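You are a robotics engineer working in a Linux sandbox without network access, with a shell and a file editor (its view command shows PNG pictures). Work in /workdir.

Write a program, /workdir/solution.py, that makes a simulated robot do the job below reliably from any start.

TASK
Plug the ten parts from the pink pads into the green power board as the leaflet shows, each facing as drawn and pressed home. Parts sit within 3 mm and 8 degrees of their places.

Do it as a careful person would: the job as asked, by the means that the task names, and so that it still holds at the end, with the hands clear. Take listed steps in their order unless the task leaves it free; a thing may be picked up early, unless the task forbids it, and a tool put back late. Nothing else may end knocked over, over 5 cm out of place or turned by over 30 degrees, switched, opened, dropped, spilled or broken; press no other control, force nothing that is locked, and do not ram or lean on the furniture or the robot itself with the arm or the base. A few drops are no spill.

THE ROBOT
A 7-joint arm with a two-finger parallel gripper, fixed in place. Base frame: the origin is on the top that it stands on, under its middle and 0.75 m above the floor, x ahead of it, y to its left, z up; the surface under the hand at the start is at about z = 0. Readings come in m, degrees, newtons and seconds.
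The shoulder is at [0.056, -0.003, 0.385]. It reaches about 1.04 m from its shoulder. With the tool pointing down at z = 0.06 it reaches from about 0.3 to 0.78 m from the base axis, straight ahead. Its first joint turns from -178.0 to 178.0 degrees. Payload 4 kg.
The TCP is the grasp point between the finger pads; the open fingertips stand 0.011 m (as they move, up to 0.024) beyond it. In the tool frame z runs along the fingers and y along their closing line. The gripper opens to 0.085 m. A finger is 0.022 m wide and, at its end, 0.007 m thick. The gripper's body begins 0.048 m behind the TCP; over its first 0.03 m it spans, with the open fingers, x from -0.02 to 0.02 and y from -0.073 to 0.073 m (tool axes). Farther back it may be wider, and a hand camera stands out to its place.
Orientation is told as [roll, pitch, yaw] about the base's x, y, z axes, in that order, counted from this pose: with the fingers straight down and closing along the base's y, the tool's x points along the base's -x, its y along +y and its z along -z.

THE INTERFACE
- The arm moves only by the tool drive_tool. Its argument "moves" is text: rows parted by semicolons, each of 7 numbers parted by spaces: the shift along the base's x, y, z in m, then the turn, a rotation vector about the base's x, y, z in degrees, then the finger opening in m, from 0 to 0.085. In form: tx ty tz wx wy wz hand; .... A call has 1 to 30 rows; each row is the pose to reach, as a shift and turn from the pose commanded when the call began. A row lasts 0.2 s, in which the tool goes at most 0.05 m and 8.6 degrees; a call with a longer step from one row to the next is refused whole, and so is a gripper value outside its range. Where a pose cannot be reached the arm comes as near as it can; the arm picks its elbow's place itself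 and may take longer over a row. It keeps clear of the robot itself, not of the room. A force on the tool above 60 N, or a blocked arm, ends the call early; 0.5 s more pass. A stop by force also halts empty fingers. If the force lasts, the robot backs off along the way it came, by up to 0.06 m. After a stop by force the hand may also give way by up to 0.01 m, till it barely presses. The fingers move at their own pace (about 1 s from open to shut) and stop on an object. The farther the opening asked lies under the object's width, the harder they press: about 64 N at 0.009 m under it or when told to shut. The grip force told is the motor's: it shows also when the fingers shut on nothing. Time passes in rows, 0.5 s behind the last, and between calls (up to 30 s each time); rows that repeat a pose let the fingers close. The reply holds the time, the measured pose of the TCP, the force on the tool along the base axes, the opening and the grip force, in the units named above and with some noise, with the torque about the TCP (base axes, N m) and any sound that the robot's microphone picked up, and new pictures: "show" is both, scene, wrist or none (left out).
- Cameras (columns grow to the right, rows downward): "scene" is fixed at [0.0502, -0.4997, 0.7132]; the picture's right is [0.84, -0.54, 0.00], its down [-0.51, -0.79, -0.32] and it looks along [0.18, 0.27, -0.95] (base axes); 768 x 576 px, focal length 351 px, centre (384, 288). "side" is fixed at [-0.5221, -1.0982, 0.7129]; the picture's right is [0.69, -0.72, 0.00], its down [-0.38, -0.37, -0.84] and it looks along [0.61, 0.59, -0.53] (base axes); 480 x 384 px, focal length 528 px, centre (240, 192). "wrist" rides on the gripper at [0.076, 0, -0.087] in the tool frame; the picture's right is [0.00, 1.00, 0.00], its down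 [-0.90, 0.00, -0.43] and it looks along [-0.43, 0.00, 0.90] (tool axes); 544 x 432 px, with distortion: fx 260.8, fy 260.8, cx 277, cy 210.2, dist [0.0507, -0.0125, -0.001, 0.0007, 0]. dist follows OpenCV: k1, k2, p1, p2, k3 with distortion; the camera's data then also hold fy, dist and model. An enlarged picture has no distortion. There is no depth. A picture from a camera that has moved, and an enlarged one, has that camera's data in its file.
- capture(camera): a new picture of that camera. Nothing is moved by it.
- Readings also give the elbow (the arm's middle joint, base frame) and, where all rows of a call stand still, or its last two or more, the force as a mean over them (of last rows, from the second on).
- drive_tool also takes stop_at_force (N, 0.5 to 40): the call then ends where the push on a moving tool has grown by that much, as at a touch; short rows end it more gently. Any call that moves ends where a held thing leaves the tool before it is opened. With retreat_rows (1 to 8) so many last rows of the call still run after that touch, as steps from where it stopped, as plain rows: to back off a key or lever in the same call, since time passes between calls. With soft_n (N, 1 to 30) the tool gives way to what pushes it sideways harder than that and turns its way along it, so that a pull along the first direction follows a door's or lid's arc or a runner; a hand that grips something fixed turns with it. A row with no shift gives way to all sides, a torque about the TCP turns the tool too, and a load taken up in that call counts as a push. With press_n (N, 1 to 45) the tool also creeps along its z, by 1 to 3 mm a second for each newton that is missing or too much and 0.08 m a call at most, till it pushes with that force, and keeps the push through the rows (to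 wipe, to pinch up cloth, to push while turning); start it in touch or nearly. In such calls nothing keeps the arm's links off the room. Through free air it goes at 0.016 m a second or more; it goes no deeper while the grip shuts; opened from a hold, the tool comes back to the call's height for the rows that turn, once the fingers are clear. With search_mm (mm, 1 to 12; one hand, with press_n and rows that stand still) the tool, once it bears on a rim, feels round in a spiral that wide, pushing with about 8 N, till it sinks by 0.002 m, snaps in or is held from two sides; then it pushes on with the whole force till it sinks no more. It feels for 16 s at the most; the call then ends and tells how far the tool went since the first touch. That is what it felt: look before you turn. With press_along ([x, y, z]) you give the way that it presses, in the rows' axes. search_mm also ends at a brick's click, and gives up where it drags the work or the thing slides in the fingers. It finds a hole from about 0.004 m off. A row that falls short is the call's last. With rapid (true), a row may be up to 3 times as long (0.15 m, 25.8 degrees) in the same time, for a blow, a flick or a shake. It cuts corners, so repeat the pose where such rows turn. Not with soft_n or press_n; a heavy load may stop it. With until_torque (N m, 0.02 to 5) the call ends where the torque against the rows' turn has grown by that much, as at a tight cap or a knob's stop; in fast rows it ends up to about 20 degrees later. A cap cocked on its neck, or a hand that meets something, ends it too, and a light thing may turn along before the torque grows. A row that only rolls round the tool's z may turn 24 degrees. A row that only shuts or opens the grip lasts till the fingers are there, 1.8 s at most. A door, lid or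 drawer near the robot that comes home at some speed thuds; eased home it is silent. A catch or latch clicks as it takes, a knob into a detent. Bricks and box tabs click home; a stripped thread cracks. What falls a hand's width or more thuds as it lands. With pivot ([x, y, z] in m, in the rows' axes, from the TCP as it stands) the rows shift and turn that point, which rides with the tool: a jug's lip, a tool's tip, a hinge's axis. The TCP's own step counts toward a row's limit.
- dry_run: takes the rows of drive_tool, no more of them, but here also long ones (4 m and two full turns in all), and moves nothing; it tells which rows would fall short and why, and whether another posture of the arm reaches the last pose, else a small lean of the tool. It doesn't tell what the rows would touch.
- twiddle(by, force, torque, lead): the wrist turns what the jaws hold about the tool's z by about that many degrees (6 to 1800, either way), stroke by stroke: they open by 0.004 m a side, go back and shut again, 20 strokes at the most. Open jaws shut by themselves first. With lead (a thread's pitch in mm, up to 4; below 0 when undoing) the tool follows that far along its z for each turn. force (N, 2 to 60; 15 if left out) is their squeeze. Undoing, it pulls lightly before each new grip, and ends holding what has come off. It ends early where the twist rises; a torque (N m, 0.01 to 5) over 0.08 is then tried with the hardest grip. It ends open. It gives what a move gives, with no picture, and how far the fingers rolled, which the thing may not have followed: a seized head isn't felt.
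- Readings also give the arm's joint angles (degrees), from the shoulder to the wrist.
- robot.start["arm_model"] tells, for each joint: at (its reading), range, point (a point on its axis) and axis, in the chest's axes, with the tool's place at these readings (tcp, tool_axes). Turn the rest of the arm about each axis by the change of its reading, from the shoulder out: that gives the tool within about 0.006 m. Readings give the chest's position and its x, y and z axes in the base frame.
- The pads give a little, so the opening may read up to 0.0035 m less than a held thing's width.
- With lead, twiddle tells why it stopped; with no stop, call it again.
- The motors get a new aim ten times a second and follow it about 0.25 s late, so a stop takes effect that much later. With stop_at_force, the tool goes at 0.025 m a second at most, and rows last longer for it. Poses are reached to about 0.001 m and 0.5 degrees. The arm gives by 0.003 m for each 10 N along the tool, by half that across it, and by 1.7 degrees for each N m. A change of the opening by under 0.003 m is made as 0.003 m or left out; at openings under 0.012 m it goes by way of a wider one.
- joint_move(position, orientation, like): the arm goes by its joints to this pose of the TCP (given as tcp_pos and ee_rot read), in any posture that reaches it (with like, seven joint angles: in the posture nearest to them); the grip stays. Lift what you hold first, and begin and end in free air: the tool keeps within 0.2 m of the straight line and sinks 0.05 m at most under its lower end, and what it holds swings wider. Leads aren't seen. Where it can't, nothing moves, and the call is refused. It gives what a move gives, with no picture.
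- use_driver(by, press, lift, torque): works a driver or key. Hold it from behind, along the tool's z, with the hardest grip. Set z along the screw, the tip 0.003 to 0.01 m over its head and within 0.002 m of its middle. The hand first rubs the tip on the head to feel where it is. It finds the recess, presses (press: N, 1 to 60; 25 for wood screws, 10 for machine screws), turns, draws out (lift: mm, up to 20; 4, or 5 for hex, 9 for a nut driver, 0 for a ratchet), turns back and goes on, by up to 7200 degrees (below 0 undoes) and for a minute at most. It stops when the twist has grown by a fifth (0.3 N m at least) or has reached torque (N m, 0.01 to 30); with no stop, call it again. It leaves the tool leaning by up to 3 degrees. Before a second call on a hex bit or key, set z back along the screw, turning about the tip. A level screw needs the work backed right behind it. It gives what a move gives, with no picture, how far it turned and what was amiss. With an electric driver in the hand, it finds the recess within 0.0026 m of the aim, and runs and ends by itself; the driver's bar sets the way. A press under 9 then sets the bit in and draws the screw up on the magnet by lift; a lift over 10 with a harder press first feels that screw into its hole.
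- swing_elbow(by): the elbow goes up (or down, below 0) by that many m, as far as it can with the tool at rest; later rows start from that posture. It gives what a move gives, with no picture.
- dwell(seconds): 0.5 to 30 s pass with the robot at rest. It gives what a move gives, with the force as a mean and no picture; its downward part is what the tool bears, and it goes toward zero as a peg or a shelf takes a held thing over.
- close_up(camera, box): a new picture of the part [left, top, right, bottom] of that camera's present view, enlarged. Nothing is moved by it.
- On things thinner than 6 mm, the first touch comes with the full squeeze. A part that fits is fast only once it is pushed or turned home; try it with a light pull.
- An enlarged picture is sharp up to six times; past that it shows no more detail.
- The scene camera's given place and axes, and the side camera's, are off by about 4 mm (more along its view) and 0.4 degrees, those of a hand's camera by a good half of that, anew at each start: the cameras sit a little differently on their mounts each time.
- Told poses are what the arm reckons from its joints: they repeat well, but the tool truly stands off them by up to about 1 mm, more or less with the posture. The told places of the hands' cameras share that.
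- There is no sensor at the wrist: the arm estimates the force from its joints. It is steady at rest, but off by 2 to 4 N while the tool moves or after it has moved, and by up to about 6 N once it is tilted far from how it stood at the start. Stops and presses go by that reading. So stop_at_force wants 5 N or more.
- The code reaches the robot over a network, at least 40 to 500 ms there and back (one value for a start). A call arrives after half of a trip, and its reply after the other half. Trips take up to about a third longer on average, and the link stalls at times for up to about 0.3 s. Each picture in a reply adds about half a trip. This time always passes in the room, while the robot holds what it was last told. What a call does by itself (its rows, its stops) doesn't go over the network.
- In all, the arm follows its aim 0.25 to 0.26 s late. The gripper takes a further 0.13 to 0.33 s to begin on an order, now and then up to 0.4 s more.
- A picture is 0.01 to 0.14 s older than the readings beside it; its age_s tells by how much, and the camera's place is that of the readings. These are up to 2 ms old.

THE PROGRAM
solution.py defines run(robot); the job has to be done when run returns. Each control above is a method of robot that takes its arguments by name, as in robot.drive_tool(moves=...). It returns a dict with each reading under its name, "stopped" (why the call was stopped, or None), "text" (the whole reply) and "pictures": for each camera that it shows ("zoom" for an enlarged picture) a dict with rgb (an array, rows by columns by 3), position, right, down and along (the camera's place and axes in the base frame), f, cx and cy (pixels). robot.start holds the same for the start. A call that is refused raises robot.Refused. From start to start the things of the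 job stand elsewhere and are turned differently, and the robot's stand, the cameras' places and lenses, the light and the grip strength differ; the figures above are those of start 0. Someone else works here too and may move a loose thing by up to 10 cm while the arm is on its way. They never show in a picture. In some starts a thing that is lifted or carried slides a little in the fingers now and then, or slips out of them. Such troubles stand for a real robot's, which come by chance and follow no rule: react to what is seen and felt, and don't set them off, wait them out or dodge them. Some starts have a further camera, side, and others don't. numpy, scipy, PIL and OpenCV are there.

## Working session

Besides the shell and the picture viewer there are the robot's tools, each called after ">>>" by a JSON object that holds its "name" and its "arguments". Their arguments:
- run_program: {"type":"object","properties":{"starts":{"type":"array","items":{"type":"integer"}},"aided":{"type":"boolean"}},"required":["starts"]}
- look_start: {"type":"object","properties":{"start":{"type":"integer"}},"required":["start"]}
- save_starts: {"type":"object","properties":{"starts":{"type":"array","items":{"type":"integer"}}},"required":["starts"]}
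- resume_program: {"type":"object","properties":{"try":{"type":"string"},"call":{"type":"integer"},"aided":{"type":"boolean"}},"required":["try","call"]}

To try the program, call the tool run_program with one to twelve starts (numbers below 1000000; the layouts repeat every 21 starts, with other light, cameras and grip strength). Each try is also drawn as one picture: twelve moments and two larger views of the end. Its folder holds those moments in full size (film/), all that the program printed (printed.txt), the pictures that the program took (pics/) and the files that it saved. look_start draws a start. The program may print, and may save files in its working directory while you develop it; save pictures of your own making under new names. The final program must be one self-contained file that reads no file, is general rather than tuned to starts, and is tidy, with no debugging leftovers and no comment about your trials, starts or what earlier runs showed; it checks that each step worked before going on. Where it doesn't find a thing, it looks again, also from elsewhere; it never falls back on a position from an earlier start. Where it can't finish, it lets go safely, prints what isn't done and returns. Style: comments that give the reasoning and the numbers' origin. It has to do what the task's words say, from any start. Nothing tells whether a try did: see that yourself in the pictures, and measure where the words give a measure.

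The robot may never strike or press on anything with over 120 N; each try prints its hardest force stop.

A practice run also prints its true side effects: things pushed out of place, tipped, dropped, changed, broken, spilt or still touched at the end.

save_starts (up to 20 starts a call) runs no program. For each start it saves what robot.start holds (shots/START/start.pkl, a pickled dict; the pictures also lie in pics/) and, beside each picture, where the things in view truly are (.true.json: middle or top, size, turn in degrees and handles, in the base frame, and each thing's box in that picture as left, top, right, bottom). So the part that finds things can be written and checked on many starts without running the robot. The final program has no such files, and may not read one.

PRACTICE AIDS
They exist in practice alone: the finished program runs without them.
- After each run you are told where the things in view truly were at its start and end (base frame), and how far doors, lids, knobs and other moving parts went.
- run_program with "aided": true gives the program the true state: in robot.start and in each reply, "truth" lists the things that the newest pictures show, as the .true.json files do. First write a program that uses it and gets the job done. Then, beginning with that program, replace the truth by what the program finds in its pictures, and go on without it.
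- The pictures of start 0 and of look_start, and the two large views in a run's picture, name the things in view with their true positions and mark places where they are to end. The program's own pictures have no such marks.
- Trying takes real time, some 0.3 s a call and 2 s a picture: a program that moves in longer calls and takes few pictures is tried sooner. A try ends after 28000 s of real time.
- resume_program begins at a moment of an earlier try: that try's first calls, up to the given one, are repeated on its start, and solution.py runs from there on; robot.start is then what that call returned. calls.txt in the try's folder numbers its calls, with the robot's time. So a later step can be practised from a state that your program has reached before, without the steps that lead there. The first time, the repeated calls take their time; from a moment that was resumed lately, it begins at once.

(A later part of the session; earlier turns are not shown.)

```bash
cd /workdir && cat src/e_arm.py; cat dev/t_drop.py dev/t_drag.py dev/p10.py dev/m2.py dev/m3.py dev/g1.py
```

```text
# ----------------------------------------------------------------------------
# The arm
# ----------------------------------------------------------------------------

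class Mishap(Exception):
    """A step did not work; the job looks again and tries anew."""


class Slipped(Mishap):
    """The part has left the fingers."""


class Moved(Mishap):
    """The board or a pad is no longer where it was."""


class Unseen(Mishap):
    """The held part does not show as it should."""


class Lost(Mishap):
    """A part is not to be found, or not to be got at."""


TOOL_DOWN = np.diag([-1.0, 1.0, -1.0])
CAMERA = pose(np.array([[0, 1, 0], [-0.9026, 0, -0.4305], [-0.4305, 0, 0.9026]]).T, (76, 0, -87))
# The camera sees the fingertips 34 degrees off the tool's axis; a sight at 11 degrees is well clear of them.
SIGHT = turn(EY, -11) @ EZ
ROOM = 10.0  # that the hand keeps from all things on its way from one place to another


class Joints:
    """Forward and inverse kinematics, from the arm's own description. Angles in radians."""

    # Degrees kept from each joint's end stop, so that the short straight moves never meet one.
    SPARE = np.array([8, 6, 8, 2, 10, 4, 10])

    def __init__(self, start):
        model = start["arm_model"]
        chest = pose(np.array(start["chest axes"]).T, 1000 * np.array(start["chest position"]))
        self.at, self.limits = np.radians(model["at"]), np.radians(model["range"])
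        self.points = carry(chest, 1000 * np.array(model["point"]))
        self.axes = unit(np.array(model["axis"]) @ chest[:3, :3].T)
        self.tool = chest @ pose(squared_up(np.array(model["tool_axes"]).T), 1000 * np.array(model["tcp"]))
        upright, points, _ = self.forward(np.zeros(7))
        self.shoulder, self.upright = np.r_[points[0, :2], points[1, 2]], upright[:3, :3]
        self.upper, self.fore, self.hand = np.diff([*points[1::2, 2], upright[2, 3]])

    def forward(self, q):
        """The tool's pose, and a point on each joint's axis with that axis."""
        T, points, axes = np.eye(4), [], []
        turns = Rotation.from_rotvec(self.axes * (q - self.at)[:, None]).as_matrix()
        for R, point, axis in zip(turns, self.points, self.axes):
            points.append(carry(T, point))
            axes.append(T[:3, :3] @ axis)
            T = T @ about(point, R)
        return T @ self.tool, np.array(points), np.array(axes)

    def follow(self, q, T):
        """The posture nearest to q that reaches T, or None."""
        for _ in range(10):
            now, points, axes = self.forward(q)
            error = difference(T, now) * [1, 1, 1, 300, 300, 300]
            if np.abs(error).max() < 0.3:
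                return q if (self.room(q) > self.SPARE / 2).all() else None
            J = np.c_[np.cross(axes, now[:3, 3] - points), 300 * axes].T
            q = q + J.T @ np.linalg.solve(J @ J.T + 10 * np.eye(6), error)
        return None

    def room(self, q):
        return np.degrees(np.minimum(q - self.limits[:, 0], self.limits[:, 1] - q))

    def best(self, T, near=None):
        """The easiest posture for T and its cost (inf: out of reach), taking the links as straight."""
        reach = T[:3, 3] - self.hand * T[:3, 2] - self.shoulder
        d = np.linalg.norm(reach)
        bend = (d * d - self.upper ** 2 - self.fore ** 2) / (2 * self.upper * self.fore)
        if not -1 < bend < 0.95:  # an elbow straighter than 18 degrees moves the tool poorly
            return None, np.inf
        # The elbow lies on a circle about the line from shoulder to wrist; keep it on the upper half.
        swing = np.radians(np.arange(-60, 61, 5.0))[:, None]
        out = (d * d + self.upper ** 2 - self.fore ** 2) / (2 * d)
        aside = unit(np.cross(reach, EZ))
        elbow = reach * out / d + np.sqrt(self.upper ** 2 - out ** 2) * (
            np.cos(swing) * np.cross(aside, reach / d) + np.sin(swing) * aside)
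        z3, z4 = elbow / self.upper, (reach - elbow) / self.fore
        hinge = unit(np.cross(z3, z4))

        def euler(M):
            return np.stack([np.arctan2(M[:, 1, 2], M[:, 0, 2]), np.arccos(np.clip(M[:, 2, 2], -1, 1)),
                             np.arctan2(M[:, 2, 1], -M[:, 2, 0])], 1)

        shoulder = euler(np.stack([np.cross(hinge, z3), hinge, z3], 2)) * [1, 1, -1]
        wrist = euler(np.stack([np.cross(hinge, z4), hinge, z4], 1) @ T[:3, :3] @ self.upright.T) * [-1, 1, -1]
        q = np.concatenate([np.c_[shoulder, np.full(len(swing), np.arccos(bend)), w]
                            for w in (wrist, wrist * [1, -1, 1] + [np.pi, 0, np.pi])])
        q = (q + np.pi) % (2 * np.pi) - np.pi
        room = self.room(q)
        cost = np.tile(swing[:, 0], 2) ** 2 + (np.maximum(1 - room / 30, 0) ** 2).sum(1) + (q[:, 5] < 0)
        cost += np.maximum(1 - np.abs(q[:, 5]) / 0.25, 0)  # a straight wrist spins at each small move
        if near is not None:
            cost += 0.04 * ((q - near) ** 2).sum(1)
        cost[(room < self.SPARE).any(1)] = np.inf
        return q[cost.argmin()], cost.min()

    def posture(self, T, near=None):
        q, cost = self.best(T, near)
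        return self.follow(q, T) if np.isfinite(cost) else None

    def between(self, a, b):
        """Postures from a to b, bent so that the tool keeps near the straight line and leans little."""
        A, B = self.forward(a)[0], self.forward(b)[0]
        way = []
        for share in np.linspace(0, 1, self.legs(a, b) + 1)[1:-1]:
            q = even = a + share * (b - a)
            wanted = A + share * (B - A)
            for _ in range(6):
                T, points, axes = self.forward(q)
                # A radian of lean counts as 150 mm of distance, a radian of any joint as 60.
                J = np.c_[np.cross(axes, T[:3, 3] - points), 150 * np.cross(axes, T[:3, 2]), 60 * np.eye(7)].T
                error = np.r_[wanted[:3, 3] - T[:3, 3], 150 * (unit(wanted[:3, 2]) - T[:3, 2]), 60 * (even - q)]
                q = np.clip(q + np.linalg.lstsq(J, error)[0], *(self.limits + np.radians(np.outer(self.SPARE, (0.5, -0.5)))).T)
            way.append(q)
        return [a, *way, b]

    @staticmethod
    def legs(a, b):
        """Into how many joint moves to part a way so that the tool bows out by 30 mm at the most."""
        return int(np.ceil((np.abs(b - a) / np.radians([35, 25, 40, 35, 45, 40, 120])).max() - 0.01))

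    def bulk(self, q, carried):
        """The solids of the forearm, and of all that the tool carries, in this posture."""
        T, points, axes = self.forward(q)
        along = unit(points[5] - points[3])
        across = unit(np.cross(axes[3], along))
        forearm = pose(np.array([across, np.cross(along, across), along]).T, points[3])
        return np.concatenate([placed(T, carried), placed(forearm, solids(((-52, 52), (-60, 60), (-50, self.fore))))])


class Arm:
    """The robot's controls in mm and poses. T is the tool as measured, aim as last commanded."""

    def __init__(self, robot):
        self.robot, self.joints = robot, Joints(robot.start)
        self.lens = robot.start["pictures"]["wrist"]
        self.camera = CAMERA
        self.snapped = False
        self.note(robot.start)
        self.aim, self.opening = self.T, min(self.gap, 85)

    def note(self, reply):
        self.T = pose(Rotation.from_euler("xyz", reply["ee_rot"], degrees=True).as_matrix() @ TOOL_DOWN,
                      1000 * np.array(reply["tcp_pos"]))
        self.q, self.gap = np.radians(reply["joint angles"]), 1000 * reply["finger_gap"]
        self.force, self.squeeze = np.array(reply["force"]), reply["gripper_force"]
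        heard = [line for line in reply["text"].splitlines() if line.startswith("heard")]
        self.snapped |= any(word in line for line in heard for word in ("snap", "click"))
        self.stopped = reply["stopped"]
        if self.stopped:
            self.aim = self.T
            if "left the tool" in self.stopped:
                raise Slipped("the part slipped out of the fingers")

    def glide(self, T, pace=20.0, opening=None, detour=(), **options):
        """Go straight to T at `pace` mm a row, after the shifts of a detour; tells whether the move ran to its end."""
        self.opening = self.opening if opening is None else opening
        step = difference(T, self.aim) * [1, 1, 1, *[180 / np.pi] * 3]
        count = int(np.clip(np.ceil(max(np.linalg.norm(step[:3]) / pace, np.linalg.norm(step[3:]) / 5)), 1, 27))
        shares = np.minimum(np.arange(1, count + 2) / count, 1)  # a last row at rest lets the arm settle
        steps = [np.r_[aside, 0, 0, 0] for aside in detour] + [share * step for share in shares]
        rows = [np.r_[step[:3] / 1000, step[3:], self.opening / 1000] for step in steps]
        try:
            reply = self.robot.drive_tool(moves="; ".join(" ".join(f"{v:.5f}" for v in row) for row in rows), **options)
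        except self.robot.Refused as refusal:
            raise Mishap(f"a move was refused: {refusal}")
        self.aim = T
        self.note(reply)
        return not self.stopped

    def settle(self, T, ways=(EX, EY), point=np.zeros(3)):
        """Go to T in free air, until a point of the tool is within 0.3 mm of its place along these ways.

        The arm makes no step under 1 mm, so it lands anywhere within 0.6 mm of its aim and cannot be
        nudged from there. It can step aside and land anew, though; about one landing in three is good.
        """
        if not np.allclose(T, self.aim):
            self.glide(T)
        drift = np.zeros(3)
        for count in range(12):
            error = carry(self.T, point) - carry(T, point)
            if np.linalg.norm(error + drift) > 4:
                raise Mishap("the tool fell short of its place")
            if np.linalg.norm(ways @ error) < 0.25 + 0.02 * count and np.linalg.norm(error) < 1:
                return
            # What goes beyond that scatter, or comes again and again, is an error of the aim as kept here.
            error -= 0.75 * np.clip(error, -0.6, 0.6)
            self.aim, drift = shift(error) @ self.aim, drift + error
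            self.glide(T, detour=[2.5 * unit(np.array([1, np.tan(2.4 * count)])[:len(ways)] @ ways)])

    def grip(self, opening):
        self.opening = float(np.clip(opening, 0, 85))
        self.note(self.robot.drive_tool(moves=f"0 0 0 0 0 0 {self.opening / 1000:.4f}"))

    def is_clear(self, postures, carried, obstacles):
        """Whether the hand has room all along the way through these postures."""
        way = [postures[0]]
        for a, b in zip(postures, postures[1:]):
            # No point of the hand is farther than these levers (mm) from each joint.
            count = int(np.abs(b - a) @ [700, 700, 500, 500, 300, 350, 110] / 25) + 2
            way += list(np.linspace(a, b, count)[1:])
        chunks = (np.concatenate([self.joints.bulk(q, carried) for q in way[first::4]]) for first in range(min(4, len(way))))
        return all(clearance(chunk, obstacles)[0] > ROOM for chunk in chunks)

    def escape(self, q, carried, obstacles):
        """The postures of the shortest straight way from a tight place to where the hand has room."""
        ways = np.array([turn(EZ, azimuth) @ turn(EY, lean) @ EZ for lean in (0, 30, 60, 90) for azimuth in range(0, 360, 30)])
        steps = np.arange(0, 76, 5)[:, None, None] * ways
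        gaps = clearance(self.joints.bulk(q, carried), obstacles, steps.reshape(-1, 3), ROOM + 4).reshape(len(steps), -1)
        gaps[np.minimum.accumulate(gaps) < min(gaps[0, 0] - 0.5, ROOM)] = -np.inf  # it must not get tighter first
        for row in (5, 10, 15) * int(gaps[0, 0] <= ROOM):
            for way in np.argsort(-gaps[row], kind="stable")[:(gaps[row] > ROOM + 1).sum()]:
                out = self.joints.follow(q, shift(steps[row, way]) @ self.joints.forward(q)[0])
                if out is not None and self.is_clear([out], carried, obstacles):
                    return [q, out]
        return [q]

    def exits(self, q, carried, obstacles):
        """Ways from a posture to ever more room, with their costs: up, and away from what is tall."""
        start = self.escape(q, carried, obstacles)
        yield 0, start
        q, tall = start[-1], obstacles[obstacles[:, 3, 2] > 45]
        for lift, aside in ((30, 0), (80, 0), (170, 0), (10, 60), (50, 120), (140, 120), (220, 220)):
            steps = np.array([turn(EZ, azimuth) @ (aside, 0, lift) for azimuth in range(0, 360, 30 if aside else 360)])
            for step in steps[np.argsort(-clearance(self.joints.bulk(q, carried), tall, steps, 300))]:
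                out = self.joints.follow(q, shift(step) @ self.joints.forward(q)[0])
                if out is not None and self.is_clear([q, out], carried, obstacles):
                    yield lift + 2 * aside, start + [out]
                    break

    def route(self, goal, carried, obstacles):
        """Postures that lead to the goal through free air, as low and as straight as will do."""
        ends = itertools.product(*(self.exits(q, carried, obstacles) for q in (self.q, goal)))
        ends = [(out, back[::-1]) for (m, out), (n, back) in sorted(ends, key=lambda pair: pair[0][0] + pair[1][0])]
        for out, back in ends:
            middle = self.joints.between(out[-1], back[0])
            if self.is_clear(middle, carried, obstacles):
                return out + middle[1:-1] + back
        # A detour leans the upper arm back and opens the elbow, which raises the hand.
        bends = np.random.default_rng(0).normal([0, -0.3, 0, -0.3, 0, 0.2, 0], [0.25, 0.2, 0.2, 0.3, 0.2, 0.4, 0.3], (300, 7))
        for bend, (out, back) in zip(sorted(bends, key=np.linalg.norm), itertools.cycle(ends[::-1][:12])):
            middle = [out[-1], (out[-1] + back[0]) / 2 + bend, back[0]]
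            if (self.joints.room(middle[1]) > 0).all() and self.is_clear(middle, carried, obstacles):
                return out + middle[1:-1] + back
        raise Mishap("no clear way for the arm")

    def travel(self, goal, obstacles, load=solids()):
        """Go to a posture by the joints, in legs so short that the robot keeps to the checked way."""
        way = self.route(goal, np.concatenate([hand(self.gap), load]), obstacles)
        for a, b in zip(way, way[1:]):
            for q in np.linspace(a, b, self.joints.legs(a, b) + 1)[1:]:
                T = self.joints.forward(q)[0]
                try:
                    reply = self.robot.joint_move(
                        position=(T[:3, 3] / 1000).tolist(), like=np.degrees(q).tolist(),
                        orientation=Rotation.from_matrix(T[:3, :3] @ TOOL_DOWN).as_euler("xyz", degrees=True).tolist())
                except self.robot.Refused:
                    self.glide(T)  # over one leg the straight way is much the same
                else:
                    self.aim = T
                    self.note(reply)
                if self.stopped or np.linalg.norm(self.T[:3, 3] - T[:3, 3]) > 10:
                    raise Mishap(f"the arm did not get through: {self.stopped}")

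    def face(self, target, distance, obstacles, taken=(), screens=solids(), load=solids()):
        """Bring the camera to where it sees the target past the screens, from another side than those taken."""
        options = []
        for lean, azimuth in itertools.product((14, 26, 38), range(0, 360, 30)):
            outward = turn(EZ, azimuth) @ turn(EY, lean)
            apart = min((np.degrees(np.arccos(min(outward[:, 2] @ unit(eye - target), 1))) for eye in taken), default=90)
            beam = placed(pose(outward, target), solids(((-4, 4), (-4, 4), (10, distance))))
            # Views 40 degrees apart fix the depth about as well as the other two directions.
            fault = max(40 - apart, 0) / 8 + abs(lean - 26) / 40 + (8 - clearance(beam, screens, enough=8)[0]) / 6
            for yaw in range(0, 360, 30):
                R = turn(EZ, yaw) @ TOOL_DOWN
                R = turn(np.cross(outward[:, 2], R @ SIGHT), np.degrees(np.arccos(-outward[:, 2] @ R @ SIGHT))) @ R
                T = pose(R, target + distance * outward[:, 2] - R @ CAMERA[:3, 3])
                q, cost = self.joints.best(T, self.q)
                if np.isfinite(cost):
                    options.append((fault + cost + 0.15 * np.abs(q - self.q).sum(), T))
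        carried = np.concatenate([hand(self.gap), load])
        for _, T in sorted(options, key=lambda option: option[0]):
            q = self.joints.posture(T, self.q)
            if q is not None and self.is_clear([q], carried, obstacles):
                return self.travel(q, obstacles, load)
        if distance > 350:
            raise Mishap("no place to look from")
        self.face(target, 1.3 * distance, obstacles, taken, screens, load)

    def look(self, target, width):
        """A picture from the hand camera, enlarged to show `width` mm across at the target."""
        x, y, z = carry(inv(self.T @ self.camera), target)
        whole = np.array(self.lens["rgb"].shape[1::-1], float)
        size = np.clip(width * self.lens["f"] / z / whole[0], 1 / 6, 0.95) * whole
        middle = self.lens["f"] * np.array([x, y]) / z + [self.lens["cx"], self.lens["cy"]]
        corner = np.clip(middle - size / 2, 0, whole - size)
        reply = self.robot.close_up(camera="wrist", box=np.r_[corner, corner + size].tolist())
        # The camera's place is taken from the tool's, so that what it sees is right for the fingers.
        return View(reply["pictures"]["zoom"], self.T @ self.camera)


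_insert=Job.insert; DROPPED=set(); RNG=[]
def insert(s,facing):
    b=s.bench; k=b.parts.index(s.part)
    if not RNG:
        RNG.append(np.random.default_rng(int(abs(b.balance[0])*1e6)%100000)); g=RNG[0]
        RNG.append({4,int(g.choice([2,3,5,6])),int(g.choice([7,8])),int(g.choice([7,8,9]))})
    g=RNG[0]
    if k in RNG[1] and k not in DROPPED:
        DROPPED.add(k); home=b.board@s.part.socket.home@facing
        place=carry(b.board,(g.uniform(-75,75),g.uniform(-42,42),g.uniform(25,45)))
        s.hover(shift(place-home[:3,3])@home@inv(s.held)); say('DROP',s.part.name,r(place))
        s.arm.grip(s.grasp.opening+6); s.arm.grip(0)
        raise Slipped('test drop')
    return _insert(s,facing)
Job.insert=insert
def run(robot):
    job=Job(Spy(robot)); b=job.bench; arm=job.arm
    try:
        b.survey()
        for k,xy in ((7,(-8,2)),(4,(-50,0))):
            P=job.part=b.parts[k]; b.locate(P)
            rests=[R for R in resting_poses(P.kind) if 70<slant(R[:3,2])<110 and abs(R[2,1])>.9]
            goals=[Site(b,P,b.board@pose(turn(EZ,yaw),(*xy,8))@R) for R in rests for yaw in (0,90,180,270)]
            goals=[g for g in goals if clearance(placed(shift(-7*EZ)@g.T,P.kind.solids),g.things)[0]>.3]
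            c,g,goal=choose_grasp(Site(b,P,P.T),goals); print(P.name,len(goals),round(c,1))
            if g is None: continue
            job.pick(g); job.put_down(goal.T); b.locate(P)
            for press,stroke,twist in ((1.,(8,0,0),0),(2.,(-8,0,0),0),(1.5,(0,0,0),20),(3,(6,0,0),-20)):
                T0,B0=P.T,b.board; stroke=b.board[:3,:3]@stroke
                c=carry(P.T,P.kind.body); top=carry(P.T,P.kind.shape.corners)[:,2].max()
                opts=[]
                for yaw in range(0,360,30):
                    tool=pose(turn(EZ,yaw)@TOOL_DOWN,(*c[:2],top+fingertip(0)))
                    gap=clearance(placed(tool,hand(0)),b.things(P),np.array([0*stroke,stroke]))
                    opts.append((arm.joints.best(tool)[1]-min(gap.min(),3),tool))
                tool=min(opts,key=lambda o:o[0])[1]
                arm.grip(0); job.hover(tool); arm.settle(shift(10*EZ)@tool); idle=arm.force.copy()
                job.lower(-14*EZ); z0=arm.T[2,3]-tool[2,3]; f0=arm.force[2]-idle[2]
                arm.glide(shift(-press*EZ)@arm.aim,1); f1=arm.force[2]-idle[2]
                p=arm.aim[:3,3]; A=arm.T
                arm.glide(shift(stroke+p)@pose(turn(EZ,twist))@shift(-p)@arm.aim,1.5); f2=arm.force-idle; moved=arm.T@inv(A)
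                job.rise(HOVER*EZ)
                b.board=job.watch(BOARD,levelled(b.board,PCB_TOP),c)
                P.T=moved@P.T; b.locate(P); S=P.T@inv(T0)
                print('press',press,'z0 %.1f F %.0f %.0f'%(z0,f0,f1),r(f2,0),'want',r(stroke[:2]),twist,'got',r((carry(S,c)-c)[:2]),r(heading(S[:3,0])),'tilt',r(slant(P.T[:3,2]),0),'board',r((b.board-B0)[:2,3]),r(heading((b.board@inv(B0))[:3,0])))
    except Exception: print(traceback.format_exc()[-600:])
    dump(job)
exec(open('/workdir/dev/p2.py').read().split("if __name__")[0])
b,D=offline('054_start307'); P=b.parts[4]
T=[v['items'][0][1] for v in D['P'] if v['tag']=='insp' and v['items'][0][0]=='radio' and v['call']>300][0]
P.T=settled(P.kind,T,[]); print(P.T.round(2))
for i,p in enumerate(b.parts):
    if i>4: p.home=False; p.T=None
socket=[Site(b,P,b.board@P.socket.home,0,True,True)]
s=Site(b,P,P.T); c,g,_=choose_grasp(s,[s]); print('self',c,g.width,g.bite,slant(-(P.T@g.G)[:3,2])); print('direct',choose_grasp(s,socket)[0])
print([R[2,:3].round(2) for R in resting_poses(P.kind)])
import collections; cnt=collections.Counter()
for place,fall in stopovers(b,P):
    k=tuple(place[2,:3].round(1)); cnt[k,'n']+=1
    if cnt[k,'n']>24: continue
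    c1=choose_grasp(s,[Site(b,P,shift(fall*EZ)@place)])[0]; c2=choose_grasp(Site(b,P,place),socket)[0]
    print(k[1],'%.1f %.1f'%(c1,c2),end=' | ')
exec(open('/workdir/dev/g1.py').read())
runs=['052_start302','052_start298','052_start300']; BS={}
def case(k,n):
    rng=np.random.default_rng(100*k+n); run=runs[n%3]
    if run not in BS: BS[run]=offline(run)[0]
    b=BS[run]
    for i,p in enumerate(b.parts): p.home=i<k; p.T=None; p.shoves=[]
    P=b.parts[k]; rests=resting_poses(P.kind); things=b.things(P)
    while True:
        T=b.board@pose(turn(EZ,rng.uniform(0,360)),(rng.uniform(-95,95),rng.uniform(-57,57),0))@rests[rng.integers(len(rests))]
        if clearance(placed(shift(.3*EZ)@T,P.kind.solids),things)[0]>-1.5 and clearance(placed(shift(.3*EZ)@T,P.kind.solids),placed(b.board,BOARD_SOLIDS))[0]>0: break
    P.T=T; return b,P
def top(b,P,extra=()):
    im=np.full((330,520,3),255,np.uint8)
    def dr(S,col,fill=True):
        for s in sorted(S,key=lambda s:s[3,2]):
            c=np.array([s[3]+(np.array(g)*s[4])@s[:3] for g in itertools.product((-1,1),repeat=3)])
            c=carry(inv(b.board),c); h=c[:,2].max(); px=cv2.convexHull((np.c_[c[:,0],-c[:,1]]*2.3+[260,165]).astype(np.int32))
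            k=col or (int(max(230-5*h,0)),)*3
            cv2.fillConvexPoly(im,px,k) if fill else cv2.polylines(im,[px],True,k)
    dr(placed(b.board,BOARD_SOLIDS),None)
    for k,T in b.placed_parts(P): dr(placed(T,k.solids),None)
    dr(placed(P.T,P.kind.solids),(255,0,0))
    for S,col in extra: dr(S,col,False)
    return im
if __name__=='__main__':
    R='gXXgXgg?X?gXggXXXggsXXXgXXgXX?'; F='XgXg?gXgggggX?g?ggg??sgggggggX'
    ims=[top(*case(4,n)) for n,c in enumerate(R) if c=='X'][:7]+[top(*case(7,n)) for n,c in enumerate(F) if c=='X']
    mont(ims,'pics/m1.png',3)
exec(open('/workdir/dev/m2.py').read().split("if __name__")[0])
def free(b,P,rng,most=6):
    out=''
    for step in range(most):
        s=Site(b,P,P.T)
        if choose_grasp(s,[s])[0]<np.inf: return out+'G'
        for stroke,twist in ways_to_room(b,P):
            st=shoving_pose(b,P,stroke) if twist is None else dragging_pose(b,P,stroke,twist)
            if st is not None: break
        else: return out+'X'
        P.shoves.append((P.T[:3,3],unit(stroke))); mid=carry(P.T,P.kind.body); walls=b.things(P)
        out+=('s' if twist is None else 'd')+'%d'%round(np.linalg.norm(stroke))+('/%d'%twist if twist else '')+' '
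        for k in range(40):
            f=1-k/40
            T=shift(stroke+f*rng.normal(0,2,3)*[1,1,0])@about(mid,turn(EZ,(twist or 0)+f*rng.normal(0,15 if twist is None else 4)))@P.T
            if clearance(placed(shift(EZ)@T,P.kind.solids),walls)[0]>-1.4: break
        P.T=T
    return out+'?'
if __name__=='__main__':
    for a in sys.argv[1:]:
        k,ns=a.split(':')
        for n in eval(ns):
            t=time.time(); b,P=case(int(k),n); o=free(b,P,np.random.default_rng(n))
            if o!='G': print(P.kind.name,n,o,'%.0fs'%(time.time()-t),flush=True)
exec(open('/workdir/dev/v.py').read().split("if __name__")[0])
def offline(run):
    d=glob.glob('/workdir/runs/%s*'%run)[0]; s=int(d.split('start')[1]); D=pickle.load(open(d+'/log.pkl','rb'))
    class R: pass
    rr=R(); rr.start=pickle.load(open(f'/workdir/shots/{s%21}/start.pkl','rb')); arm=Arm(rr); arm.camera=D['cam']; b=Bench(arm)
    b.board=D['board']; b.pads=[(PADS[i],T) for i,T in D['pads']]; b.stand=D['stand']; b.row=D['row']; b.balance=D['bal']; b.clutter=placed(b.row,CLUTTER); b.calibrated=True
    for p,(T,h) in zip(b.parts,D['parts']): p.T,p.home=T,h
    if int(d.split('/')[-1][:3])<45: x,y=b.parts[7:9]; x.T,x.home,y.T,y.home=y.T,y.home,x.T,x.home
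    if len(b.stand)==1 and b.pads:
        V=[view_of(p) for p in D['P'][:4]]; grid=level_grid(b.row[:3,3],800,4,3); b.find_stand(V,grid); D['stand']=b.stand; pickle.dump(D,open(d+'/log.pkl','wb'))
    return b,D
def pic(D,c): return min(D['P'],key=lambda p:abs(p['call']-c))
```

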